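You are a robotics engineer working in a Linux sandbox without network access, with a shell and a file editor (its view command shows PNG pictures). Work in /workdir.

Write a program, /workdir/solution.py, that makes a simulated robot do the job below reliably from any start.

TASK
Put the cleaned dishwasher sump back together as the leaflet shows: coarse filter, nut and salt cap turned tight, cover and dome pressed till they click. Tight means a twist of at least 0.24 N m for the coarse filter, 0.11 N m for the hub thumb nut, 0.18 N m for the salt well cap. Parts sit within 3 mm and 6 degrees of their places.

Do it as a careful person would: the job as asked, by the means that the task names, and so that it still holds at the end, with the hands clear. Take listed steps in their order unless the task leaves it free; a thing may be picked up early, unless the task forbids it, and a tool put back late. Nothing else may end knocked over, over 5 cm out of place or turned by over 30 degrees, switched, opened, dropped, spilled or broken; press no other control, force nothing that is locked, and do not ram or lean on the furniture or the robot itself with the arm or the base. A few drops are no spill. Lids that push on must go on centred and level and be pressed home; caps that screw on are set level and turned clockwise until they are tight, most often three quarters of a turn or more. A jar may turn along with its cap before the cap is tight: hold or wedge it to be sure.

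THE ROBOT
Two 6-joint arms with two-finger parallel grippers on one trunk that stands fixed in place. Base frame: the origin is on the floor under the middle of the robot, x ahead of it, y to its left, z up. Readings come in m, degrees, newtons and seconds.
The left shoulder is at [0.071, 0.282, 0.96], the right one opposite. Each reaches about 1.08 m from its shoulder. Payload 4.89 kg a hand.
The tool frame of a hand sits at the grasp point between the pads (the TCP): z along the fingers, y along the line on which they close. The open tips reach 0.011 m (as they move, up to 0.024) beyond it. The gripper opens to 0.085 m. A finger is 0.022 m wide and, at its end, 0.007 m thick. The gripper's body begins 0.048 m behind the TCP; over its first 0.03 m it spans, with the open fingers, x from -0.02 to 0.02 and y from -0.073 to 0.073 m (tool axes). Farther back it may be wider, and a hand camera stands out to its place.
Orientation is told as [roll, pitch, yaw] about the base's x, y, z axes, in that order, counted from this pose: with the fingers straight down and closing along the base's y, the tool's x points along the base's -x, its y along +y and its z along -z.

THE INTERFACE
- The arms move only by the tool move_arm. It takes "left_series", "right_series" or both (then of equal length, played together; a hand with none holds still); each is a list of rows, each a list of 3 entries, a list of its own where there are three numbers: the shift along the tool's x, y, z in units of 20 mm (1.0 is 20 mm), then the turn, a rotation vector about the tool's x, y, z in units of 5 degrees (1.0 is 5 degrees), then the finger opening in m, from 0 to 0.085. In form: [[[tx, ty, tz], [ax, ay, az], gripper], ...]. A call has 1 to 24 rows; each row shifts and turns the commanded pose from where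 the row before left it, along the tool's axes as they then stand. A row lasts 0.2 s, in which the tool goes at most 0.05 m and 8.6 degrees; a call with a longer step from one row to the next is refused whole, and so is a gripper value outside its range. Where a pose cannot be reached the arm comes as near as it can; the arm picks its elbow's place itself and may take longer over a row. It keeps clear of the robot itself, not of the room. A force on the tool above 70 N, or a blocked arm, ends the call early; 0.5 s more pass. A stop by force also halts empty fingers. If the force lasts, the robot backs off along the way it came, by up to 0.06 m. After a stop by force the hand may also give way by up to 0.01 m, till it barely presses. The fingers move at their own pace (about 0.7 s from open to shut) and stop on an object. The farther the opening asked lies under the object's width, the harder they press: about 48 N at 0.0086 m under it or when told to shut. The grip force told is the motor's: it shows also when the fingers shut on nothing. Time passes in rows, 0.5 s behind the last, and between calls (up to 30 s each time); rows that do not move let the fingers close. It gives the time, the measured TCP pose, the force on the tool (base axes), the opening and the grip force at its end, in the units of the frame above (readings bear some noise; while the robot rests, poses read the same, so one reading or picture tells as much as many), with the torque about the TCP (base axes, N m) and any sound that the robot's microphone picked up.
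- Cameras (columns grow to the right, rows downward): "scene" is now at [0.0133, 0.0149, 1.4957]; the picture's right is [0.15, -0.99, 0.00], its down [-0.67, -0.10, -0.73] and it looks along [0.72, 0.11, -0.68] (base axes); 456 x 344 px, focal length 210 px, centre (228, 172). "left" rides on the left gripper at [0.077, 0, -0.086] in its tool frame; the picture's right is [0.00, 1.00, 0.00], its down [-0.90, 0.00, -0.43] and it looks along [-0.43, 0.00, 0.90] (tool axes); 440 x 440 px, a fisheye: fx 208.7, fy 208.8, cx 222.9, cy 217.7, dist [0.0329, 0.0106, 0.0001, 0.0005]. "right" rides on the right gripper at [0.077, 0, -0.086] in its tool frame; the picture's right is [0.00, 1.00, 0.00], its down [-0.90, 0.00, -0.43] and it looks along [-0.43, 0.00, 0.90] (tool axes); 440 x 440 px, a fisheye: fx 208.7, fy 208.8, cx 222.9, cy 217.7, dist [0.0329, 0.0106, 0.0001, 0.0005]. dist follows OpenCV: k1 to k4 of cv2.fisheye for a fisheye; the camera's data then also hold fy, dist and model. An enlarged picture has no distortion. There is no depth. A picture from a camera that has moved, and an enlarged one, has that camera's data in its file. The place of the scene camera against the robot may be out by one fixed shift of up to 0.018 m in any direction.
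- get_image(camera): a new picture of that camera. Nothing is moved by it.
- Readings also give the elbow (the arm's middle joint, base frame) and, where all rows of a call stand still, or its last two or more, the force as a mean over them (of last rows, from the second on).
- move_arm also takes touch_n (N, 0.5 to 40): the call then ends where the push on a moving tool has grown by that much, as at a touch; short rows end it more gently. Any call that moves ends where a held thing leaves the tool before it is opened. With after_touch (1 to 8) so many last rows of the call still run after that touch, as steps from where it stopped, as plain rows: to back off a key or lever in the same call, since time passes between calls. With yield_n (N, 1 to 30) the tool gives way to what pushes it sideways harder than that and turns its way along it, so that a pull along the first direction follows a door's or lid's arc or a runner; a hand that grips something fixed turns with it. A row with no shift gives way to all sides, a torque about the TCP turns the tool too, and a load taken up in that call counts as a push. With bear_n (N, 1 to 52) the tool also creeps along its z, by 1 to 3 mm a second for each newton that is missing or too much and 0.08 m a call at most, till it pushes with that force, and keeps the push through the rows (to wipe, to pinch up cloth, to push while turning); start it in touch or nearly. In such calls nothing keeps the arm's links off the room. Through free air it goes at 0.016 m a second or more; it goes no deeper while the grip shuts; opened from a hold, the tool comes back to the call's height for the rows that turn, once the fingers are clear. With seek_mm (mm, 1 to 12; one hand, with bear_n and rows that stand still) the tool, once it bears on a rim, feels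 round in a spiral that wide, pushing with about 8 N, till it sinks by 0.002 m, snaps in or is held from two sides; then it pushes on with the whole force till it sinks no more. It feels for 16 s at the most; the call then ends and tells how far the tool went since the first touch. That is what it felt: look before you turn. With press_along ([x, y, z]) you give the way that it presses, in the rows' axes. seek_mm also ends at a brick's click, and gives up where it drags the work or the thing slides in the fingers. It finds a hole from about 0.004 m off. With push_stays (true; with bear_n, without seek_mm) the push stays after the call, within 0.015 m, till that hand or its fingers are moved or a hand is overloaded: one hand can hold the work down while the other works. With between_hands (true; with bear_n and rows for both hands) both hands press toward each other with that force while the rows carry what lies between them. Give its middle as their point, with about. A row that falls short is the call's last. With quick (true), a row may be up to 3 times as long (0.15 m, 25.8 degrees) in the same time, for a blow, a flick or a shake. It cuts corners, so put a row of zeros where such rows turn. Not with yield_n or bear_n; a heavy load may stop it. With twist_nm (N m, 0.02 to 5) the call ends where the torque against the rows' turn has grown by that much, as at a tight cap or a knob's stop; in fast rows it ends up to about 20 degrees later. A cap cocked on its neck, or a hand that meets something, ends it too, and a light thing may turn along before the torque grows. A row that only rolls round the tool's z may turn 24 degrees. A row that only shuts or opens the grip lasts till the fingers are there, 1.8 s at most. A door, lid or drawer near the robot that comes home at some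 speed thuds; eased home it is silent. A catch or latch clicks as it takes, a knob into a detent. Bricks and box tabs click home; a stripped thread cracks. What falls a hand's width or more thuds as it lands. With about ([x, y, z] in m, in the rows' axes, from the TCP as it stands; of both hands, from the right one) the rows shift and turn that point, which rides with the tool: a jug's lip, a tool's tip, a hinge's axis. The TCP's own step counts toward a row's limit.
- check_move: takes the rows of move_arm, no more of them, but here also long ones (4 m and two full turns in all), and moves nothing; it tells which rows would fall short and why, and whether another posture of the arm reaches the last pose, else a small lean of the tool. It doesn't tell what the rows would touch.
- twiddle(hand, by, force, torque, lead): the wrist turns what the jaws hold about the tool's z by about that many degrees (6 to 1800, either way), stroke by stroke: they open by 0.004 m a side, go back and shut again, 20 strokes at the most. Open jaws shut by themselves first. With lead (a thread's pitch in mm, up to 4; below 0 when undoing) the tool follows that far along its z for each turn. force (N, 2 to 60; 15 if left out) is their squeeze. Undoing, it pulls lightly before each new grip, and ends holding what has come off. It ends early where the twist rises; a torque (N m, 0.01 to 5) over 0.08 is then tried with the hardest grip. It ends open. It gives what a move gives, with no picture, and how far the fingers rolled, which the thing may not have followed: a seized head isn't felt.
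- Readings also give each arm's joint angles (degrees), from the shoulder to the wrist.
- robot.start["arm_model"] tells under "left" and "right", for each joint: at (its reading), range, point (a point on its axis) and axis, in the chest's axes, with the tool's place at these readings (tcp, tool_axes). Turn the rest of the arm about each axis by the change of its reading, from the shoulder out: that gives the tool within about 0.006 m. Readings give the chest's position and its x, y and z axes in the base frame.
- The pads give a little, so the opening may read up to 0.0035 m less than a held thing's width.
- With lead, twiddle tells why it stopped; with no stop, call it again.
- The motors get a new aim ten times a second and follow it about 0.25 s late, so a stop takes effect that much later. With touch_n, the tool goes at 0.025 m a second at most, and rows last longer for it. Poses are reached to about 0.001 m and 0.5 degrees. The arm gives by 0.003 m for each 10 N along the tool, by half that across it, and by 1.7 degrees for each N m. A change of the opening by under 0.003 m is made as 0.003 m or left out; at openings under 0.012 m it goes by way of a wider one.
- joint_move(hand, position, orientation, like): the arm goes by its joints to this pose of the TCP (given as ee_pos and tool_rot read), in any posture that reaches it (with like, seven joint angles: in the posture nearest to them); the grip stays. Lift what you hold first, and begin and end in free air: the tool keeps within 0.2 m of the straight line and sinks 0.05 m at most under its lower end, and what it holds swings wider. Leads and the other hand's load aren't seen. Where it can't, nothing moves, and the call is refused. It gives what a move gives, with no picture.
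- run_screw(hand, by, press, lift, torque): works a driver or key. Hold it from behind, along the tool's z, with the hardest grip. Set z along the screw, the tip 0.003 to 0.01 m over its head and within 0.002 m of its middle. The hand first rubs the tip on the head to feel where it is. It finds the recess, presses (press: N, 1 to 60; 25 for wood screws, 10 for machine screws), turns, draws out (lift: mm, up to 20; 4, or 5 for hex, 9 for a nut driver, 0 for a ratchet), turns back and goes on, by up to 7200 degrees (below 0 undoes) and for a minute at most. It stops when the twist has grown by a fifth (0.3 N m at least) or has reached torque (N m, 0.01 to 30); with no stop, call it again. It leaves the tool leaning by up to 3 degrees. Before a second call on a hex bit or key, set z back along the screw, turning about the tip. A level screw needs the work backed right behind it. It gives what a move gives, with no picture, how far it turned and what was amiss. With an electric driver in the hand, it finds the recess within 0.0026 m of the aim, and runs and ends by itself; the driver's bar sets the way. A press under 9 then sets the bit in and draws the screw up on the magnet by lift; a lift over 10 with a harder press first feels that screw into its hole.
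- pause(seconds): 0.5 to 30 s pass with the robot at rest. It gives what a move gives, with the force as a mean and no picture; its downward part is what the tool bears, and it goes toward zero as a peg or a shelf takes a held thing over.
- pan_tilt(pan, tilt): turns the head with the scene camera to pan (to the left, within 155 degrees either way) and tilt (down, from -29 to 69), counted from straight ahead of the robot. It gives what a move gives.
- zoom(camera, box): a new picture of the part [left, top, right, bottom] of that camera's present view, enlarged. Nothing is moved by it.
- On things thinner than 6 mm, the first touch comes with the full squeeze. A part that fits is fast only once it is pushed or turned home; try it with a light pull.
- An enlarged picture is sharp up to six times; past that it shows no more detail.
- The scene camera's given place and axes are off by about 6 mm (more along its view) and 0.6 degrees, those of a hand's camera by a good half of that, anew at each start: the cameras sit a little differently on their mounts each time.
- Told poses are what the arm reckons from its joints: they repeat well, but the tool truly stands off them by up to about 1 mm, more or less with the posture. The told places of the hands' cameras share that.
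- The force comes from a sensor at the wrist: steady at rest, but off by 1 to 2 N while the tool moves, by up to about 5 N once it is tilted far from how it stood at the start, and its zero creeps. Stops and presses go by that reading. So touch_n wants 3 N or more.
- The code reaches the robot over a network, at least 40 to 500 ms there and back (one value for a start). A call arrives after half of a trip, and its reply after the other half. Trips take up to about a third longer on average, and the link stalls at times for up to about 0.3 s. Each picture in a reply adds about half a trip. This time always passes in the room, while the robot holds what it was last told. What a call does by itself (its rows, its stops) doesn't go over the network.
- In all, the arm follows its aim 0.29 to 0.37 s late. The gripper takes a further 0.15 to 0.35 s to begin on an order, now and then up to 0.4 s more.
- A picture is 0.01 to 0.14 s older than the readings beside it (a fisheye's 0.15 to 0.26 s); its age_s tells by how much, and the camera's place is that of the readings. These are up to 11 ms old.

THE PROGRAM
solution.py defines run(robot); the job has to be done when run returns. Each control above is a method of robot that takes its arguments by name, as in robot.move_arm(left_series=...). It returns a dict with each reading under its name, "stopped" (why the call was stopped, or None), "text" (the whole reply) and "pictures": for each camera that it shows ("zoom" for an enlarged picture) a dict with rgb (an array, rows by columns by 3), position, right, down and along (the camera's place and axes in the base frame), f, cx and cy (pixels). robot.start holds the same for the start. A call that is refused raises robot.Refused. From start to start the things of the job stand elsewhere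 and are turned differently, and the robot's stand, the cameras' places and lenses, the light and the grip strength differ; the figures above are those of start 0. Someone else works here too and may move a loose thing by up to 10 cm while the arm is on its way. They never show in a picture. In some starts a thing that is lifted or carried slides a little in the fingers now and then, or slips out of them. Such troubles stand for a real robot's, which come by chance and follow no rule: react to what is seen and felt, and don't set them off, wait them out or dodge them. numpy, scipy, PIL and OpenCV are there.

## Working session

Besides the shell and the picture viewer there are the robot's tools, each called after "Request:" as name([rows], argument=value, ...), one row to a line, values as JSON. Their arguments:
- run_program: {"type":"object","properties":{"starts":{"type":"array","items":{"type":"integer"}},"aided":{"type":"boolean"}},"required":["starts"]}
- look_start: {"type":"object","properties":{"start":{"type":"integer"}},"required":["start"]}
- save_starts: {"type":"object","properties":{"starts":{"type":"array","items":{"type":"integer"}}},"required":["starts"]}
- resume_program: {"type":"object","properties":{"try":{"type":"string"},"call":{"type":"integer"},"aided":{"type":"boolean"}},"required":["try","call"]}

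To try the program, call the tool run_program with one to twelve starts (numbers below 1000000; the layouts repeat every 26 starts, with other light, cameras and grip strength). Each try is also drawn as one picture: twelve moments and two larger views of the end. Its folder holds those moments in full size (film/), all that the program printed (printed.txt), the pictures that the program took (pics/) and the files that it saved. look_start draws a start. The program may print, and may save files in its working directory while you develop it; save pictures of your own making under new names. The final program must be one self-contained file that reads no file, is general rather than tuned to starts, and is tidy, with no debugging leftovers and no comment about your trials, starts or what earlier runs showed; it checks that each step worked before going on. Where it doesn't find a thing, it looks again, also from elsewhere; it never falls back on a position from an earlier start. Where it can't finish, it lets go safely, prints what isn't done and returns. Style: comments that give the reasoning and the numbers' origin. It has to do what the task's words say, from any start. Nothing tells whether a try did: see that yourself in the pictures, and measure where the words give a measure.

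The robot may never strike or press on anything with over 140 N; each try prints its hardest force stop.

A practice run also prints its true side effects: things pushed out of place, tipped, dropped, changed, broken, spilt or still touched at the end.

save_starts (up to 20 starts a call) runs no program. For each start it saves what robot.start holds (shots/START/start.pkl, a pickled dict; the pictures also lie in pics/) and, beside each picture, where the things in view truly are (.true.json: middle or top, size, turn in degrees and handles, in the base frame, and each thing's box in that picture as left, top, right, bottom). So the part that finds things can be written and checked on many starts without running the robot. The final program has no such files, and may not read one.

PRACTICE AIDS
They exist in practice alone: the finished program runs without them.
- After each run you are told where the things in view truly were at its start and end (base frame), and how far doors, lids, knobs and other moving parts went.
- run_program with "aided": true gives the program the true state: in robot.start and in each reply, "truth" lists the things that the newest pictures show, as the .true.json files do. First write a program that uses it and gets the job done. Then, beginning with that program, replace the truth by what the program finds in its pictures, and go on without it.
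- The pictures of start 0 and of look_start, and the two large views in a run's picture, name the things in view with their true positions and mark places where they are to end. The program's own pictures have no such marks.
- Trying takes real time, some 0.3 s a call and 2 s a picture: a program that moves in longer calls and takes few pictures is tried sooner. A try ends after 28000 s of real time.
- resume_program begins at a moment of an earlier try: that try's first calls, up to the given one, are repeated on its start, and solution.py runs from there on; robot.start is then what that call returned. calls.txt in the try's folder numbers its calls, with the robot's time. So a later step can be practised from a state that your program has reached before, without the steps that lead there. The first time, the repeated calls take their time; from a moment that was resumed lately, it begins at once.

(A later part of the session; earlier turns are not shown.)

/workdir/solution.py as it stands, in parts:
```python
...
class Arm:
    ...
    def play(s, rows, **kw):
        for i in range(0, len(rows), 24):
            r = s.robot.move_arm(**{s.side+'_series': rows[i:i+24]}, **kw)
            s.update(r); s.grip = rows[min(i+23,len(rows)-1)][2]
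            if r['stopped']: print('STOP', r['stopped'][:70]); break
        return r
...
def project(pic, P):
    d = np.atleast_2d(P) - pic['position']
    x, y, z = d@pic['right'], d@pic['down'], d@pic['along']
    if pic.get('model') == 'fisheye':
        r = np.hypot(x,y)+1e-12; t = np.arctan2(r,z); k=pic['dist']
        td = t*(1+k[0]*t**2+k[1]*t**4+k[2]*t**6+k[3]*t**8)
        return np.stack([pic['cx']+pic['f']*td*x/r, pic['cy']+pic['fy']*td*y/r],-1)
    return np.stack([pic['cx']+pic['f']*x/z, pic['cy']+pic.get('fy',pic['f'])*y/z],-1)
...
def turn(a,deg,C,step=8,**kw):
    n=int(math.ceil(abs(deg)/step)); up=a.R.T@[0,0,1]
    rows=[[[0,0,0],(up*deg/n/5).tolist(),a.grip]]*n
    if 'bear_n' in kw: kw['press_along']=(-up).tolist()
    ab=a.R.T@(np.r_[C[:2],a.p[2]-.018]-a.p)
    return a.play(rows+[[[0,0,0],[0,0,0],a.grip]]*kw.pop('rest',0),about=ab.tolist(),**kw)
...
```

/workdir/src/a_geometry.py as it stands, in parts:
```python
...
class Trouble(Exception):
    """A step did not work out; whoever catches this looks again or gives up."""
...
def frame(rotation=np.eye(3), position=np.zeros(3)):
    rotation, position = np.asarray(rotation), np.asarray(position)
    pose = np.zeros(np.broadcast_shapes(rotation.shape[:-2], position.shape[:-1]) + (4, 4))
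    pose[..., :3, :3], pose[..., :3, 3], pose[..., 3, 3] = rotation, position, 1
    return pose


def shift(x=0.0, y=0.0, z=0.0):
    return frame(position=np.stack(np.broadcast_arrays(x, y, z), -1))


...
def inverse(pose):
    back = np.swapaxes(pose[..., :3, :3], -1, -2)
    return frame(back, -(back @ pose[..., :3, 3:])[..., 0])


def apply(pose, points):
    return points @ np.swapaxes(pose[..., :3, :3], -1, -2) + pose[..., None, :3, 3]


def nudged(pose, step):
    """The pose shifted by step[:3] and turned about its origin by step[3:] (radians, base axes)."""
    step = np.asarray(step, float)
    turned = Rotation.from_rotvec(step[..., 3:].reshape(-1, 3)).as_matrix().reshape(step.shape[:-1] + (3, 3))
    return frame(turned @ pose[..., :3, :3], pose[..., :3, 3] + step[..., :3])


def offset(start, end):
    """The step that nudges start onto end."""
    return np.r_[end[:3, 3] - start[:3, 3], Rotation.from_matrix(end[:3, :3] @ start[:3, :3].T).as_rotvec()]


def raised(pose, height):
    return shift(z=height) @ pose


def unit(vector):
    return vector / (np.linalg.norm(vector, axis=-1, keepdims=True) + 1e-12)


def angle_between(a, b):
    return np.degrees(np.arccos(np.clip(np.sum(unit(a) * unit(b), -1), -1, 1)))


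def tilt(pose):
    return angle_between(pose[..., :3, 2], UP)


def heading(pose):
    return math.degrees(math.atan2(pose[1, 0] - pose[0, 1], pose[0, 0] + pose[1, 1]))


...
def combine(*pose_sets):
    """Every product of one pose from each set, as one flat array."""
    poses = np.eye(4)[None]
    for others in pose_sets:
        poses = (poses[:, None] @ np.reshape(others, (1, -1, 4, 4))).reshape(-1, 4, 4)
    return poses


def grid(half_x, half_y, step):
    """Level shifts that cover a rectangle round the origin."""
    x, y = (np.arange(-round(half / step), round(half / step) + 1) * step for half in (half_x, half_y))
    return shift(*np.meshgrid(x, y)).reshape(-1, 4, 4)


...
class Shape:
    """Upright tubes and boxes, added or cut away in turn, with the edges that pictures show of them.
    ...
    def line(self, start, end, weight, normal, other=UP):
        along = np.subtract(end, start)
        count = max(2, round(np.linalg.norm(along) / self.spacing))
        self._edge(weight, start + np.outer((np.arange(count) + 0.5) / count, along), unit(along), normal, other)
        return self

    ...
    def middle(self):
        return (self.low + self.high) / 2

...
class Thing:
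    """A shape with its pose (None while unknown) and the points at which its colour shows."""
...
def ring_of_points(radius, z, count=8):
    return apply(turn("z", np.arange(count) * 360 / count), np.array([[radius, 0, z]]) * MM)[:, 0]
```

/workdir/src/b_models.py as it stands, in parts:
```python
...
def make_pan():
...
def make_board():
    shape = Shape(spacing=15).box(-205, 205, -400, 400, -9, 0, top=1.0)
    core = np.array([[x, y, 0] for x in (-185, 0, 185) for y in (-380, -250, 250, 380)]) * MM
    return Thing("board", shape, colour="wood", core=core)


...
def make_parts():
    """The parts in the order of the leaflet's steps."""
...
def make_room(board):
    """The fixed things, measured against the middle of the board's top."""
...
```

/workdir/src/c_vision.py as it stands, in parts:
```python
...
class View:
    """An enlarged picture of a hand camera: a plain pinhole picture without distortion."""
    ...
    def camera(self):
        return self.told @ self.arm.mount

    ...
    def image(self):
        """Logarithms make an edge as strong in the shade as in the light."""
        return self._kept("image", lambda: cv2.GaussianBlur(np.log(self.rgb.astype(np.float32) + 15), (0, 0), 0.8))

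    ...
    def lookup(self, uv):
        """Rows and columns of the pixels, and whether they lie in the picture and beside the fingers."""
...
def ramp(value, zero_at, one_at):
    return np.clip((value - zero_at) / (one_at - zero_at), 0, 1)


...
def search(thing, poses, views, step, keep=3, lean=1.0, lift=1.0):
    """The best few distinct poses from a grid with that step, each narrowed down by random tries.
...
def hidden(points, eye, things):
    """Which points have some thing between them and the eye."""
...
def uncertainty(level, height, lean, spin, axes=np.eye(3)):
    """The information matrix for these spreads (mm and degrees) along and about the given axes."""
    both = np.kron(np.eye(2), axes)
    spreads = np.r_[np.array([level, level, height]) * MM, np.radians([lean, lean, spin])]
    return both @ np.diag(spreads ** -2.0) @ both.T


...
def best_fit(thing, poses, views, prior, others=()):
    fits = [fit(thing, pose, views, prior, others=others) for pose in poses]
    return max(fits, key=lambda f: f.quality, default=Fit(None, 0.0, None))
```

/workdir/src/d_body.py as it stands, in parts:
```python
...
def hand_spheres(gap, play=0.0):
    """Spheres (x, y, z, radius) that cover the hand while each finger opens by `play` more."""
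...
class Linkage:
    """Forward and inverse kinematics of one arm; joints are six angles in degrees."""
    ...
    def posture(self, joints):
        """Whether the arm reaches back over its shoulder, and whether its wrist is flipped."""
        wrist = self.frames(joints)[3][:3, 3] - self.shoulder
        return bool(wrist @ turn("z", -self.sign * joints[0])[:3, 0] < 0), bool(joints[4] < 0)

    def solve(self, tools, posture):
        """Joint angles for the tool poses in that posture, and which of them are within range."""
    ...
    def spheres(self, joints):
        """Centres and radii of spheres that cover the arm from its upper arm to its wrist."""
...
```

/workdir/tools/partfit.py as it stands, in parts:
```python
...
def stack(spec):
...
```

```bash
cd /workdir/src; cat > e_arm.py <<'E'


ROW_SHIFT, ROW_TURN = 0.045, 8.0    # just under what one row may do
ROWS_PER_CALL = 24
TRAVEL_MARGIN = 10 * MM             # the arm lags and cuts corners by about this much at speed
EFFORT = np.array([2.0, 2.0, 1.2, 1.0, 1.0, 1.0])   # time that a degree of each joint costs


class Spheres:
    """An obstacle made of spheres: the other arm."""

    def __init__(self, centres, radii):
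        self.centres, self.radii = centres, radii

    def distance(self, points, reach):
        low, high = (self.centres - self.radii[:, None]).min(0), (self.centres + self.radii[:, None]).max(0)
        near = np.max(np.maximum(low - points, points - high), -1) < reach
        result = np.full(near.shape, np.inf)
        result[near] = (np.linalg.norm(points[near][:, None] - self.centres, axis=2) - self.radii).min(1)
        return result


def pose_steps(start, end, step, degrees=ROW_TURN):
    """Poses along the straight way to end, no farther apart than step and degrees."""
    way = offset(start, end)
    count = max(1, math.ceil(max(np.linalg.norm(way[:3]) / step, np.degrees(np.linalg.norm(way[3:])) / degrees)))
    return list(nudged(start, np.outer(np.arange(1, count + 1) / count, way)))


def joint_steps(start, end, step):
    count = max(1, math.ceil(np.max(np.abs(end - start) * EFFORT) / step))
    return start + np.outer(np.arange(1, count + 1) / count, end - start)


def find_path(start, goal, is_free, rounds=400):
    """Joint waypoints from start to goal: straight, else in an arch, else by two random trees."""
    def open_way(a, b):
        return is_free(joint_steps(a, b, 2.0)).all()

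    if open_way(start, goal):
        return [goal]
    for up in (2, 4, 7, 11, 16):
        # Shoulder and wrist turning alike lift the tool without tilting it.
        lift = np.array([0, up, 0, up, 0, 0]) * -np.sign(start[1] + start[2] / 2)
        for way in ([start, start + lift, goal + lift, goal], [start, (start + goal) / 2 + lift, goal]):
            if all(open_way(a, b) for a, b in zip(way, way[1:])):
                return way[1:]
    trees = [[(start, None)], [(goal, None)]]

    def grow(tree, toward):
        nearest = min(tree, key=lambda node: np.linalg.norm((node[0] - toward) * EFFORT))
        steps = joint_steps(nearest[0], toward, 2.0)
        free = int(np.cumprod(is_free(steps)).sum())
        if free:
            tree.append((steps[free - 1], nearest))
        return (tree[-1] if free else nearest), free == len(steps)

    for i in range(rounds):
        spread = RANDOM.choice([8, 20, 20 + 100 * i / rounds]) / EFFORT
        sample = start + RANDOM.random() * (goal - start) + RANDOM.normal(size=6) * spread
        node, _ = grow(trees[i % 2], np.clip(sample, JOINT_LOW + 1, JOINT_HIGH - 1))
        other, joined = grow(trees[1 - i % 2], node[0])
        if joined:
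            halves = [[], []]
            for half, link in zip(halves, (node, other)[::1 - 2 * (i % 2)]):
                while link:
                    half.append(link[0])
                    link = link[1]
            way = halves[0][::-1] + halves[1]
            for _ in range(40):
                # Cut corners between random points of the way.
                a, b = sorted(RANDOM.integers(len(way) - 1, size=2))
                p, q = (way[k] + RANDOM.choice([0, RANDOM.random(), 1]) * (way[k + 1] - way[k]) for k in (a, b))
                if b > a and open_way(p, q):
                    way = way[:a + 1] + [p, q] + way[b + 1:]
            kept = [start]
            while len(way) > 1:
                way = way[next((k for k in range(len(way) - 1, 1, -1) if open_way(way[0], way[k])), 1):]
                kept.append(way[0])
            return kept[1:]
    return None


class Arm:
    """One arm with its hand and camera: readings, straight moves, and travel round obstacles."""

    def __init__(self, robot, side, scene):
        self.robot, self.side, self.scene = robot, side, scene
        self.linkage = Linkage(side)
        self.sounds = []
        self.read(robot.start)
        self.opening = min(self.gap, 0.085)
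        self.lens = robot.start["pictures"][side]
        self.camera_in_tool = inverse(self.pose) @ frame(
            np.stack([self.lens[k] for k in ("right", "down", "along")], 1), self.lens["position"])
        self.mount = np.eye(4)      # how the camera truly sits against its told place
        self.cast = np.zeros(2)     # its colour cast
        self.calibrated = False
        self.parked = False
        self.held, self.in_hand = None, None    # the part in the fingers, and its pose in the tool frame

    def read(self, reply):
        def value(name):
            return np.array(reply[f"{self.side}_{name}"], float)

        turned = Rotation.from_euler("xyz", value("tool_rot"), degrees=True).as_matrix()
        self.pose = frame(turned, value("ee_pos")) @ FINGERS_DOWN
        self.joints = np.delete(value("joint angles"), 2)   # the third of the seven is a dummy
        self.posture = self.linkage.posture(self.joints)
        self.force, self.torque = value("contact_force"), value("ft_torque")
        self.gap, self.squeeze = float(value("finger_gap")), float(value("finger_force"))
        self.sounds += [line for line in reply["text"].splitlines() if line.startswith("heard")]

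    # ---- moving

    def follow(self, poses, rest=0, **options):
        """Goes through the poses, a row each. Returns why it was stopped, or None."""
        poses = list(poses) + [None] * rest
        self.parked = False
        for first in range(0, len(poses), ROWS_PER_CALL):
            rows, last = [], self.pose
            for pose in poses[first:first + ROWS_PER_CALL]:
                step = np.zeros(6) if pose is None else offset(np.eye(4), inverse(last) @ pose)
                parts = math.ceil(max(np.linalg.norm(step[:3]) / 0.049, np.degrees(np.linalg.norm(step[3:])) / 8.5, 1))
                step, last = step / parts, last if pose is None else pose
                rows.append([(step[:3] / 0.02).tolist(), (np.degrees(step[3:]) / 5).tolist(), self.opening])
            reply = self.robot.move_arm(**{f"{self.side}_series": rows}, **options)
            self.read(reply)
            if reply["stopped"]:
                return reply["stopped"]
        return None

    def rest(self, rows=2, **options):
        return self.follow([], rest=rows, **options)

    def set_opening(self, opening):
        """The fingers need up to 0.75 s to begin and 0.7 s for their whole way."""
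        self.opening = float(np.clip(opening, 0, 0.085))
        self.rest(5)

    def move(self, *targets, step=0.02):
        poses = []
        for target in targets:
            poses += pose_steps(poses[-1] if poses else self.pose, target, step, 5.0)
        return self.follow(poses, rest=1)

    def settle(self, target):
        """Takes out what is left after a move, which is up to a millimetre."""
        for _ in range(3):
            miss = offset(self.pose, target)
            if np.linalg.norm(miss[:3]) < 0.35 * MM and np.degrees(np.linalg.norm(miss[3:])) < 0.35:
                break
            self.move(target, step=0.008)

    def feel(self, target, newtons=5.0, step=0.005):
        """Goes straight toward the target till it touches something. Returns how far short it stayed."""
        start = self.pose
        self.follow(pose_steps(start, target, step), touch_n=newtons)
        return float((target[:3, 3] - self.pose[:3, 3]) @ unit(target[:3, 3] - start[:3, 3]))

    def pressing(self, newtons):
        """Options for move_arm that push straight down, however the tool leans."""
        return {"bear_n": newtons, "press_along": (-self.pose[2, :3]).tolist()}

    def as_obstacle(self):
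        centres, radii = self.linkage.spheres(self.joints)
        hand = apply(self.pose, np.array([[0, 0, -0.02], [0.02, 0, -0.09], [0, 0, -0.17]]))
        return Spheres(np.r_[centres, hand], np.r_[radii, 0.08, 0.09, 0.05] + 0.03)

    def clearance(self, joints, hand, things, reach=0.01):
        """The least gap between the things and the hand's spheres or the arm's links, for each set of joints."""
        result = np.full(len(joints), reach)
        bodies = [(apply(self.linkage.tool(joints), hand[:, :3]), hand[:, 3], things),
                  (*self.linkage.spheres(joints), self.scene.in_way_of_links(self))]
        for centres, radii, obstacles in bodies:
            low, high = centres.min((0, 1)), centres.max((0, 1))
            for thing in obstacles:
                if isinstance(thing, Thing):
                    away = np.maximum(np.maximum(low - thing.centre(), thing.centre() - high), 0)
                    if np.linalg.norm(away) > thing.shape.radius + radii.max() + reach:
                        continue
                result = np.minimum(result, (thing.distance(centres, radii + reach) - radii).min(1))
        return result

    def travel_room(self, joints):
        """Clearance beyond the margin that travel at speed needs, with whatever the hand holds."""
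        hand = hand_spheres(min(self.gap, self.opening), abs(self.gap - self.opening) / 2)
        hand = hand[(hand[:, 3] > MM) | (np.arange(len(hand)) % 3 == 0)]
        if self.held:
            points = apply(self.in_hand, self.held.shape.edges[::4, 0])
            hand = np.r_[hand, np.c_[points, np.zeros(len(points))]]
        return self.clearance(joints, hand + [0, 0, 0, TRAVEL_MARGIN], self.scene.in_way_of_travel(self))

    def plan(self, goal, rounds=400):
        start = self.joints
        # An end that is already tight may be left, or reached, through room that is no tighter.
        ends = [(q, min(0.0, room - MM)) for q, room in zip((start, goal), self.travel_room(np.array([start, goal])))]

        def is_free(joints):
            allowed = np.min([room * ramp(np.abs((joints - q) * EFFORT)[:, :5].max(1), 12, 0) for q, room in ends], 0)
            # The tool must not swing up, and no row may ask for a straight wrist.
            steady = (self.linkage.tool(joints)[:, 2, 2] < -0.2) & (np.abs(np.abs(joints[:, 4]) - 90) < 70)
            return steady & (self.travel_room(joints) >= allowed)

        return find_path(start, goal, is_free, rounds)

    def travel(self, target):
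        """Goes to a pose in free air along a planned way."""
        self.scene.make_way_for(self)
        goal, reachable = self.linkage.solve(target, self.posture)
        way = self.plan(goal) if reachable else None
        if way is None:
            raise Trouble(f"no free way for the {self.side} arm")
        poses = [self.pose]
        for a, b in zip([self.joints] + way, way):
            fine = self.linkage.tool(joint_steps(a, b, 0.4))
            for pose, ahead in zip(fine, fine[1:]):
                turned = np.degrees(np.arccos(np.clip((np.sum(poses[-1][:3, :3] * ahead[:3, :3]) - 1) / 2, -1, 1)))
                if np.linalg.norm(ahead[:3, 3] - poses[-1][:3, 3]) > ROW_SHIFT or turned > ROW_TURN:
                    poses.append(pose)
            poses += [fine[-1]] * 2     # a still row keeps the corner from being cut
        stopped = self.follow(poses[1:])
        miss = offset(self.pose, target)
        if stopped or np.linalg.norm(miss[:3]) > 8 * MM or np.degrees(np.linalg.norm(miss[3:])) > 4:
            raise Trouble(f"the {self.side} arm did not get through ({stopped or 'fell short'})")

    # ---- looking

    def zoom(self, point, half):
        """An enlarged picture that reaches `half` metres to each side of the point."""
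        lens = self.lens
        local = apply(inverse(self.pose @ self.camera_in_tool @ self.mount), point[None])[0]
        angle = math.atan2(math.hypot(local[0], local[1]), local[2])
        bent = angle * (1 + sum(k * angle ** (2 * i + 2) for i, k in enumerate(lens["dist"])))
        centre = np.array([lens["cx"], lens["cy"]]) + lens["f"] * bent * unit(local[:2])
        size = np.array(lens["rgb"].shape[1::-1])
        # Enlarging more than six times shows no more detail.
        reach = np.clip(lens["f"] * math.atan2(half, np.linalg.norm(local)), size.min() / 12, 0.36 * size.min())
        centre = np.clip(centre, reach, size - reach)
        box = [int(round(v)) for v in (*(centre - reach), *(centre + reach))]
        return View(self.robot.zoom(camera=self.side, box=box)["pictures"]["zoom"], self)

    def stations(self, point, half, distance, slant, unlike=(), ignore=()):
        """Tool poses from which the camera has a free view of the point, the handiest first, with their costs.

        They favour that distance and slant from straight above, and differ from the views in `unlike`.
        """
        azimuth, lean, factor, roll = (a.ravel() for a in np.meshgrid(
            np.arange(0, 360, 30) + RANDOM.uniform(0, 30), (4, 14, 24, 34, 44, 54), (1, 1.2, 1.5, 1.9),
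            np.arange(0, 360, 20) + RANDOM.uniform(0, 20)))
        # The fingertips show from 6 degrees under the picture's middle, so the point is kept above it.
        above = np.clip(np.degrees(np.arctan2(half, distance * factor)) - 3, 4, 24)
        cameras = shift(*point) @ turn("z", azimuth) @ turn("y", lean) @ shift(z=distance * factor) \
            @ FINGERS_DOWN @ turn("z", roll) @ turn("x", -above)
        tools = cameras @ inverse(self.camera_in_tool)
        joints, ok = self.linkage.solve(tools, self.posture)
        cost = np.max(np.abs(joints - self.joints) * EFFORT, 1) / 90 + ((lean - slant) / 15) ** 2 + 2 * (factor - 1)
        for view in unlike:
            apart = angle_between(cameras[:, :3, 3] - point, view.camera[:3, 3] - point)
            cost += 5 * np.exp(-(apart / 28) ** 2)
            if not self.calibrated:
                # Only different rolls tell a shifted camera from a shifted pan.
                cost += 4 * np.exp(-(angle_between(cameras[:, :3, 0], view.camera[:3, 0]) / 45) ** 2)
        order = np.flatnonzero(ok & (tools[:, 2, 2] < -0.55))
        order = order[np.argsort(cost[order])]
        probes = point + np.r_[[[0, 0, 0]], ring_of_points(min(0.4 * half / MM, 25), 0, 4)]
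        blockers = [thing for thing in self.scene.solid_things() if thing not in ignore]
        for batch in np.array_split(order, len(order) // 40 + 1):
            for i in batch[self.travel_room(joints[batch]) >= 0] if len(batch) else ():
                eye = cameras[i, :3, 3]
                ray = point + np.outer(np.linspace(0, 1, 8), eye - point)
                if not hidden(probes, eye, blockers).any() \
                        and self.scene.other(self).as_obstacle().distance(ray, 0.05).min() > 0:
                    yield tools[i], cost[i]

    def look(self, point, half, distance, slant, unlike=(), ignore=()):
        self.scene.make_way_for(self)
        for tool, _ in itertools.islice(self.stations(point, half, distance, slant, unlike, ignore), 3):
            try:
                self.travel(tool)
            except Trouble:
                continue
            return self.zoom(point, half)
        raise Trouble(f"the {self.side} camera gets no free view")
E
cat > f_scene.py <<'E'


# --------------------------------------------------------------------- scene

FOUND = 0.5     # fit quality from which a thing counts as seen; wrong matches stay well under it
LOOSE = uncertainty(4, 4, 12, 12)
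LEVEL = uncertainty(4, 0.3, 0.2, 8)


class Scene:
    """What is known of the room, the pan and the parts, and the looking that keeps it up to date."""

    def __init__(self, robot):
        self.board, self.pan, self.parts = make_board(), make_pan(), make_parts()
        self.room = []
        self.arms = [Arm(robot, side, self) for side in ("right", "left")]
        # Travel stays over the tallest loose part (70 mm), wherever one may have been put meanwhile.
        self.clutter = Thing("clutter", Shape().box(-1000, 1000, -2000, 2000, -20, 72), shift(1.5, 0, BOARD_TOP))
        self.trunk = Thing("trunk", Shape().box(-300, 200, -520, 520, 0, 1060).box(-300, 150, -160, 160, 0, 1650),
                           np.eye(4))

    def other(self, arm):
        return self.arms[arm is self.arms[0]]

    def solid_things(self, without=None):
        return [thing for thing in (self.pan, *self.parts) if thing.pose is not None and thing is not without]

    def in_way_of_links(self, arm):
        return self.room + [self.other(arm).as_obstacle()] * self.other(arm).parked

    def in_way_of_hand(self, without=None):
        return self.room + [self.trunk] + [self.board] * (self.board.pose is not None) + self.solid_things(without)

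    def in_way_of_travel(self, arm):
        return self.in_way_of_hand(arm.held) + [self.clutter, self.other(arm).as_obstacle()]

    def make_way_for(self, arm):
        if self.other(arm).calibrated:
            self.park(self.other(arm))

    def park(self, arm):
        """Takes an arm out to its own side, where it hides nothing and touches nothing."""
        if arm.parked:
            return
        sign = arm.linkage.sign
        spots = [shift(x, sign * y, z) @ turn("z", yaw) @ turn("y", lean) @ FINGERS_DOWN
                 for y in (0.62, 0.52, 0.42) for lean in (0, 25, -25) for z in (1.02, 1.1, 0.95)
                 for x in (0.6, 0.7, 0.8, 0.9, 0.5) for yaw in (0,)]
        joints, ok = arm.linkage.solve(np.array(spots), arm.posture)
        other, was_parked = self.other(arm), self.other(arm).parked
        other.parked = True     # it stays where it is meanwhile
        try:
            for i in np.flatnonzero(ok & (arm.travel_room(joints) > 5 * MM))[:3]:
                try:
                    arm.travel(spots[i])
                    break
                except Trouble:
                    continue
        finally:
            other.parked, arm.parked = was_parked, True

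    def support(self, points):
        """Height of whatever lies under the points: table, board, or the pan and what sits in it."""
        own = apply(inverse(self.board.pose), points)
        on_board = np.all((own[:, :2] > self.board.shape.low[:2]) & (own[:, :2] < self.board.shape.high[:2]), 1)
        top = self.board.pose[2, 3]
        height = np.where(on_board, top, top + self.board.shape.low[2])
        levels = top + np.arange(1, 135, 2) * MM
        near = np.flatnonzero(np.linalg.norm(points[:, :2] - self.pan.pose[:2, 3], axis=1) < 0.19)
        column = np.stack(np.broadcast_arrays(points[near, :1], points[near, 1:2], levels), -1)
        for thing in [self.pan] + [part for part in self.parts if part.seated]:
            inside = thing.distance(column, 0.0) < 0
            height[near] = np.maximum(height[near], (inside * (levels + MM)).max(1, initial=0))
        return height

    def resting(self, part, spots, attitudes):
        """The part in each attitude, with its middle over each spot and its lowest edge on the support."""
        centred = attitudes @ shift(*-part.shape.middle)
        outline = np.r_[part.shape.edges[:, 0], [[0, 0, 0]]]
        centred = raised(centred, -apply(centred, outline)[..., 2].min(1))
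        return combine(shift(spots[:, 0], spots[:, 1], self.support(spots)), centred)

    def attitudes(self, part, step, odd=False):
        """The ways a part may lie, in turns that move its ends by about step. Odd ones are rarer."""
        yaws = turn("z", np.linspace(0, 360, max(8, round(5 * part.shape.radius / step)), endpoint=False))
        if not part.round:
            flat = yaws[:len(yaws) // len(part.spins) + 1]
            return combine(flat, turn("y", np.array([-6, 6]))) if odd else flat
        tall = part.shape.high[2] > 50 * MM
        ways = [np.eye(4)[None]] * (not odd) + [combine(yaws, turn("y", part.lying))] * (tall != odd)
        if odd:
            ways += [combine(yaws[::2], turn("y", 27))] + [turn("y", np.array([180]))] * (not part.reversible)
        return np.concatenate(ways)

    # ---- board, pan and cameras

    def set_board(self, pose):
        self.board.pose = pose
        self.room = make_room(pose)
        self.clutter.pose = pose @ shift(0.7)

    def set_pan(self, pose):
        for part in self.parts:
            if part.seated:
                part.pose = pose @ inverse(self.pan.pose) @ part.pose
        self.pan.pose = pose

    def find_board_and_pan(self):
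        """From high up with the right hand, whose elbow has nothing in its way."""
        arm, views = self.arms[0], []
        for x, y, z, yaw in ((0.64, -0.1, 1.14, 0), (0.7, -0.22, 1.1, 25), (0.55, -0.15, 1.2, -20)):
            arm.travel(shift(x, y, z) @ turn("z", yaw) @ FINGERS_DOWN)
            views = [arm.zoom(np.array([0.82, side, TABLE_TOP]), 0.36) for side in (-0.2, 0.22)]
            around = shift(0.85, 0.03, BOARD_TOP)
            boards = search(self.board, combine(around, grid(0.15, 0.3, 0.015), turn("z", np.arange(-20, 21, 2.5))),
                            views, 0.015, lean=0.1, lift=0.3)
            board = best_fit(self.board, boards, views, uncertainty(20, 5, 0.5, 3))
            pan = self.search_pan(around, views, 0.2, 0.35)
            if board.quality > 0.3 and pan.quality > 0.3:
                self.set_board(shift(*board.pose[:2, 3], BOARD_TOP) @ turn("z", heading(board.pose)))
                self.pan.pose = shift(*pan.pose[:2, 3], BOARD_TOP) @ turn("z", heading(pan.pose))
                return views
        raise Trouble("board and pan are not to be seen")

    def search_pan(self, around, views, half_x, half_y):
        poses = combine(shift(*around[:3, 3]), grid(half_x, half_y, 0.016), turn("z", np.arange(0, 360, 6)))
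        # The pan's outline is nearly the same when turned half round, so both ways are tried in detail.
        found = search(self.pan, poses, views, 0.014, keep=3, lean=0.2, lift=0.4)
        found += search(self.pan, combine(found[0], turn("z", 180), grid(0.01, 0.01, 0.005)), views, 0.008,
                        keep=1, lean=0.2, lift=0.4) if found else []
        return best_fit(self.pan, found, views, uncertainty(10, 6, 1, 3), [p for p in self.parts if p.seated])

    def calibrate(self, arm, count):
        """Finds how the camera sits on its hand, from pictures of the pan taken at different rolls and slants.

        The told place is off by up to a centimetre in the picture; the parts have 1 to 2 mm of play.
        """
        views, sightings = [], []
        for i in range(2 * count):
            distance, slant = ((0.3, 15), (0.24, 35), (0.36, 35))[i % 3]
            point = apply(self.pan.pose, np.array([[0, 0, 0.065]]))[0]
            views.append(arm.look(point, 0.17, distance, slant, unlike=views, ignore=[self.pan]))
            guesses = search(self.pan, combine(self.pan.pose, grid(0.02, 0.02, 0.004)), views[-1:], 0.006,
                             keep=1, lean=0.4)
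            seen = best_fit(self.pan, guesses, views[-1:], uncertainty(5, 5, 1, 1))
            if seen.quality > FOUND:
                seen = fit(self.pan, seen.pose, views[-1:], uncertainty(10, 10, 2, 2), widths=(0.6, 0.5, 0.4, 0.4))
                sightings.append((views[-1], inverse(views[-1].camera) @ seen.pose, seen.information))
                self.adjust(arm, sightings)
            if len(sightings) == count:
                break
        if len(sightings) < 2:
            raise Trouble(f"the {arm.side} camera does not make out the pan")
        chroma = []
        for view, _, _ in sightings:
            row, column, ok = view.lookup(view.project(apply(self.pan.pose, self.pan.core)))
            chroma += list((view.image[row, column][:, [0, 2]] - view.image[row, column][:, 1:2])[ok])
        # The pan's deck is a slightly blue grey.
        arm.cast, arm.calibrated = np.median(chroma, 0) - [-0.01, 0.02], True

    def adjust(self, arm, sightings):
        """Least squares for the pan's pose and the camera's mount, from the pan as each picture showed it."""
        trusted = self.other(arm).calibrated
        start = self.pan.pose
        for _ in range(3):
            # The mount is off by some 4 mm and 0.4 degrees; the pan stands level.
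            normal, pull = np.zeros((12, 12)), np.zeros(12)
            normal[:6, :6] = uncertainty(0.5, 0.5, 0.03, 0.1) if trusted else uncertainty(30, 5, 0.03, 10)
            normal[6:, 6:] = uncertainty(5, 5, 0.5, 0.5)
            pull[:6] = normal[:6, :6] @ offset(self.pan.pose, start)
            pull[6:] = normal[6:, 6:] @ offset(arm.mount, np.eye(4))
            for view, relative, information in sightings:
                seen = view.camera @ relative
                slopes = np.c_[np.eye(6), -np.stack([offset(seen, view.told @ nudged(arm.mount, 1e-5 * axis) @ relative)
                                                     for axis in np.eye(6)], 1) / 1e-5]
                # The told tool poses are themselves off by some 0.3 mm, differently in each posture.
                weight = np.linalg.inv(np.linalg.inv(information + np.eye(6))
                                       + np.linalg.inv(uncertainty(0.3, 0.3, 0.05, 0.05)))
                normal += slopes.T @ weight @ slopes
                pull += slopes.T @ weight @ offset(self.pan.pose, seen)
            step = np.linalg.solve(normal, pull)
            self.pan.pose, arm.mount = nudged(self.pan.pose, step[:6]), nudged(arm.mount, step[6:])

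    def refresh_pan(self, view):
        """Takes the pan's place from this picture; says whether it still stands about where it stood."""
        others = self.solid_things(self.pan)
        seen = fit(self.pan, self.pan.pose, [view], uncertainty(2, 0.4, 0.05, 0.7), others=others)
        if seen.quality < FOUND:
            guesses = search(self.pan, combine(self.pan.pose, grid(0.008, 0.008, 0.004)), [view], 0.004, keep=1,
                             lean=0, lift=0)
            seen = best_fit(self.pan, guesses, [view], uncertainty(2, 0.4, 0.05, 0.7), others)
        if seen.quality >= FOUND:
            self.set_pan(seen.pose)
        return seen.quality >= FOUND

    def relocate_pan(self):
        views = []
        for _ in range(3):
            views.append(self.look(self.pan.centre(), 0.26, 0.4, 20, unlike=views, ignore=self.solid_things()))
            seen = self.search_pan(self.pan.pose, views[-1:], 0.13, 0.13)
            if seen.quality > FOUND:
                self.set_pan(shift(*seen.pose[:2, 3], self.pan.pose[2, 3]) @ turn("z", heading(seen.pose)))
                return
        raise Trouble("the pan is not to be seen")

    # ---- parts

    def look(self, point, half, distance, slant, unlike=(), ignore=(), arm=None):
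        """A view by the given arm, or by the one that is handier."""
        def cost(candidate):
            best = next(candidate.stations(point, half, distance, slant, unlike, ignore), (None, np.inf))[1]
            return best + 1.5 * candidate.parked + 3 * np.linalg.norm(point - candidate.linkage.shoulder)

        arms = [arm] if arm else sorted((a for a in self.arms if a.calibrated), key=cost)
        for candidate in arms:
            try:
                return candidate.look(point, half, distance, slant, unlike, ignore)
            except Trouble:
                if candidate is arms[-1]:
                    raise

    def survey(self, slant=8):
        """Six overlapping pictures that cover the board and a hand's width of the table round it."""
        tiles = [(-0.1, 0.29), (0.11, 0.29), (-0.13, 0), (0.13, 0), (0.11, -0.29), (-0.1, -0.29)]
        views = []
        for point in apply(self.board.pose, np.c_[tiles, np.full(6, 0.02)]):
            try:
                views.append(self.look(point, 0.17, 0.34, slant, ignore=self.solid_things()))
            except Trouble:
                continue
        return views

    def candidates(self, part, views, around, half_x, half_y, step, odd=False, on_pan=False):
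        """Fits of the part at the likeliest places in that rectangle, clear of what is known to be elsewhere."""
        spots = combine(around, grid(half_x, half_y, step))[:, :3, 3]
        others = self.solid_things(part)
        probes = np.c_[spots[:, :2], self.support(spots) + 4 * MM]
        if not on_pan:
            probes[:, 2] = self.board.pose[2, 3] + 4 * MM
        for thing in others:
            free = thing.distance(probes, 0.01) > (MM if thing is self.pan or thing.seated else 8 * MM)
            spots, probes = spots[free], probes[free]
        if len(spots) == 0:
            return []
        poses = self.resting(part, spots, self.attitudes(part, step, odd))
        return [self.settled(part, fit(part, pose, views, LOOSE, others=others), views)
                for pose in search(part, poses, views, step, keep=4)]

    def settled(self, part, free, views):
        """A part that seems to stand nearly level on the board or table does so exactly."""
        pose = free.pose
        if part.reversible and tilt(pose) > 90:
            pose = pose @ shift(z=part.shape.high[2]) @ turn("x", 180)
        floor = self.support(pose[None, :3, 3])[0]
        if tilt(pose) < (12 if part.round else 3) and abs(pose[2, 3] - floor) < 6 * MM:
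            level = shift(*part.centre(pose)[:2], floor) @ turn("z", heading(pose)) @ shift(*-part.shape.middle[:2])
            flat = fit(part, level, views, LEVEL, others=self.solid_things(part))
            if flat.quality > free.quality - 0.04:
                return flat
        return Fit(pose, free.quality, free.information)

    def find_parts(self):
        """First sight of all parts. The surest go first, so that look-alikes are left their own places."""
        views = self.survey()
        board = fit(self.board, shift(*self.board.pose[:2, 3], self.pan.pose[2, 3]) @ turn("z", heading(self.board.pose)),
                    views, uncertainty(10, 0.1, 0.01, 2), widths=(5, 4, 3, 2, 1.5, 1, 1), others=[self.pan])
        self.set_board(board.pose)
        for odd in (False, True):
            for part in sorted(self.parts, key=lambda p: (p.colour not in HUES, -p.shape.radius)):
                if part.pose is None:
                    found = self.candidates(part, views, self.board.pose, 0.23, 0.47, self.step_for(part), odd)
                    best = max(found, key=lambda f: f.quality, default=None)
                    if best and best.quality > FOUND:
                        part.pose = best.pose

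    @staticmethod
    def step_for(part):
        """A search grid of a fifth of the part's size loses none of them."""
        return float(np.clip(part.shape.radius / 5, 4 * MM, 9 * MM))

    def inspect(self, part):
        """Two close pictures from different sides. Says whether the part is where it was thought to be."""
        centre, views = part.centre(), []
        for _ in range(2):
            views.append(self.look(centre, part.shape.radius + 0.02, max(0.2, 2.4 * part.shape.radius), 24, unlike=views,
                                   ignore=[part, self.pan] if part.seated else [part],
                                   arm=views[0].arm if views else None))
        others = self.solid_things(part)
        guesses = search(part, combine(grid(0.006, 0.006, 0.003), part.pose), views, 4 * MM, keep=1)
        found = [self.settled(part, best_fit(part, guesses + [part.pose], views, LOOSE, others), views)]
        for odd in (False, True):
            if max(f.quality for f in found) < 0.75:
                found += self.candidates(part, views, shift(*centre), 0.02, 0.02, 4 * MM, odd, on_pan=True)
        best = max(found, key=lambda f: f.quality)
        if best.quality > FOUND:
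            part.pose = best.pose
        return best.quality > FOUND

    def locate(self, part):
        """Makes sure of a part's pose: where it was last seen, then round there, then everywhere."""
        last = None if part.pose is None else part.centre()
        if last is not None and self.inspect(part):
            return
        for attempt in range(0 if last is not None else 1, 4):
            part.pose = None
            if attempt == 0:
                views = []
                for _ in range(2):
                    views.append(self.look(last, 0.16, 0.32, 15, unlike=views, ignore=self.solid_things()))
                area = (shift(*last), 0.13, 0.13)
            else:
                views, area = self.survey(slant=(8, 25, 35)[attempt - 1]), (self.board.pose, 0.3, 0.55)
            self.drop_missing(views)
            for odd in (False, True):
                found = self.candidates(part, views, *area, self.step_for(part), odd, on_pan=True)
                for guess in sorted(found, key=lambda f: -f.quality)[:2]:
                    if guess.quality > 0.8 * FOUND:
                        part.pose = guess.pose
                        if self.inspect(part):
                            return
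                        part.pose = None
        raise Trouble(f"the {part.name} is not to be found")

    def drop_missing(self, views):
        """Forgets loose parts that the pictures ought to show and don't, so that their places are searched too."""
        for part in self.parts:
            if part.pose is not None and not part.seated:
                showing = [v for v in views if v.lookup(v.project(apply(part.pose, part.core)))[2].all()
                           and not hidden(part.centre()[None], v.camera[:3, 3], self.solid_things(part))[0]]
                if showing and fit(part, part.pose, showing, LOOSE, others=self.solid_things(part)).quality < 0.6 * FOUND:
                    part.pose = None
E
cat > ../dev/t_survey.py <<'E'


import pickle, time
np.set_printoptions(precision=2, suppress=True, linewidth=160)
VIEWS=[]
_init=View.__init__
def _vi(self,picture,arm):
    _init(self,picture,arm); VIEWS.append(dict(picture=picture,side=arm.side,pose=arm.pose,gap=arm.gap,mount=arm.mount,cast=arm.cast))
View.__init__=_vi
def run(robot):
    sc=Scene(robot); t0=time.process_time()
    try:
        sc.find_board_and_pan(); print('board',sc.board.pose[:3,3]*1e3,heading(sc.board.pose),'pan',sc.pan.pose[:3,3]*1e3,heading(sc.pan.pose),time.process_time()-t0)
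        for arm,n in zip(sc.arms,(6,5)):
            sc.calibrate(arm,n); print(arm.side,offset(np.eye(4),arm.mount)*1e3,arm.cast,'pan',sc.pan.pose[:3,3]*1e3,heading(sc.pan.pose),len(VIEWS),time.process_time()-t0)
        sc.find_parts(); print('board',sc.board.pose[:3,3]*1e3,heading(sc.board.pose),len(VIEWS),time.process_time()-t0)
        for p in sc.parts: print(p.name,None if p.pose is None else (p.centre()*1e3,round(float(tilt(p.pose)))))
    finally:
        pickle.dump(dict(views=VIEWS,pan=sc.pan.pose,board=sc.board.pose),open('log.pkl','wb'))
E
cd ..; cat src/[a-f]_*.py dev/t_survey.py > solution.py; python -c "import solution"
```

```text
(no output)
```

Request:
run_program(starts=[4], aided=true)

```text
start 4: the program crashed; ended at 77 s after 39 calls; force stops 0; side effects: none; picture: runs/013_start4/film.png
truly, at the start (base frame, m): sump pan middle [0.847, 0.13, 0.812], turned -90.0 degrees; check valve middle [0.625, 0.426, 0.759], turned 84.0 degrees; sump sieve middle [0.785, 0.395, 0.761], turned -90.0 degrees; fine filter middle [0.649, 0.344, 0.782], turned 29.0 degrees; bearing ring middle [0.674, -0.035, 0.753], turned 55.0 degrees; short spray arm middle [0.67, 0.13, 0.757], turned -90.0 degrees; float middle [0.776, -0.175, 0.757], turned 141.0 degrees; salt seal middle [0.975, -0.094, 0.753], turned 58.0 degrees; feed pipe middle [0.674, -0.261, 0.784], turned 152.0 degrees; pump cover middle [0.896, 0.413, 0.757], turned 7.0 degrees; coarse filter middle [0.816, 0.525, 0.77], turned 61.0 degrees; hub thumb nut middle [0.717, -0.14, 0.758], turned 22.0 degrees; float dome middle [0.75, -0.073, 0.763], turned -138.0 degrees; salt well cap middle [0.865, -0.242, 0.758], turned 47.0 degrees
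truly, at the end (base frame, m): sump pan middle [0.847, 0.13, 0.812], turned -90.0 degrees; check valve middle [0.625, 0.426, 0.759], turned 84.0 degrees; sump sieve middle [0.785, 0.395, 0.761], turned -90.0 degrees; fine filter middle [0.649, 0.344, 0.782], turned 29.0 degrees; bearing ring middle [0.674, -0.035, 0.753], turned 55.0 degrees; short spray arm middle [0.67, 0.13, 0.757], turned -90.0 degrees; float middle [0.776, -0.175, 0.757], turned 141.0 degrees; salt seal middle [0.975, -0.094, 0.753], turned 58.0 degrees; feed pipe middle [0.674, -0.261, 0.784], turned 152.0 degrees; pump cover middle [0.896, 0.413, 0.757], turned 7.0 degrees; coarse filter middle [0.816, 0.525, 0.77], turned 61.0 degrees; hub thumb nut middle [0.717, -0.14, 0.758], turned 22.0 degrees; float dome middle [0.75, -0.073, 0.763], turned -138.0 degrees; salt well cap middle [0.865, -0.242, 0.758], turned 47.0 degrees; sump board middle [0.82, 0.13, 0.75], turned -90.0 degrees
board [815.66 126.24 749.  ] -0.7235694192870537 pan [834.76 123.9  749.  ] -90.36765813519757 2.783403549
right [ 0.01  0.65 -4.24  1.14 -0.38 12.07] [ 0.03 -0.03] pan [835.29 127.3  748.01] -90.72200464013348 8 5.950237372
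left [-2.7   3.15 -8.9  -6.46 -4.43 -0.44] [ 0.01 -0.  ] pan [834.48 129.57 748.14] -89.93509584123292 13 8.396153061
Traceback (most recent call last):
  File "solution.py", line 1389, in run
    sc.find_parts(); print('board',sc.board.pose[:3,3]*1e3,heading(sc.board.pose),len(VIEWS),time.process_time()-t0)
    ~~~~~~~~~~~~~^^
  File "solution.py", line 1313, in find_parts
    found = self.candidates(part, views, self.board.pose, 0.23, 0.47, self.step_for(part), odd)
  File "solution.py", line 1287, in candidates
    poses = self.resting(part, spots, self.attitudes(part, step, odd))
                                      ~~~~~~~~~~~~~~^^^^^^^^^^^^^^^^^
  File "solution.py", line 1132, in attitudes
    ways = [np.eye(4)[None]] * (not odd) + [combine(yaws, turn("y", part.lying))] * (tall != odd)
                                           ~~~~~~~~~~~~~~~~~~~~~~~~~~~~~~~~~~~~~~~^~~~~~~~~~~~~~~
TypeError: can't multiply sequence by non-int of type 'numpy.bool'
```

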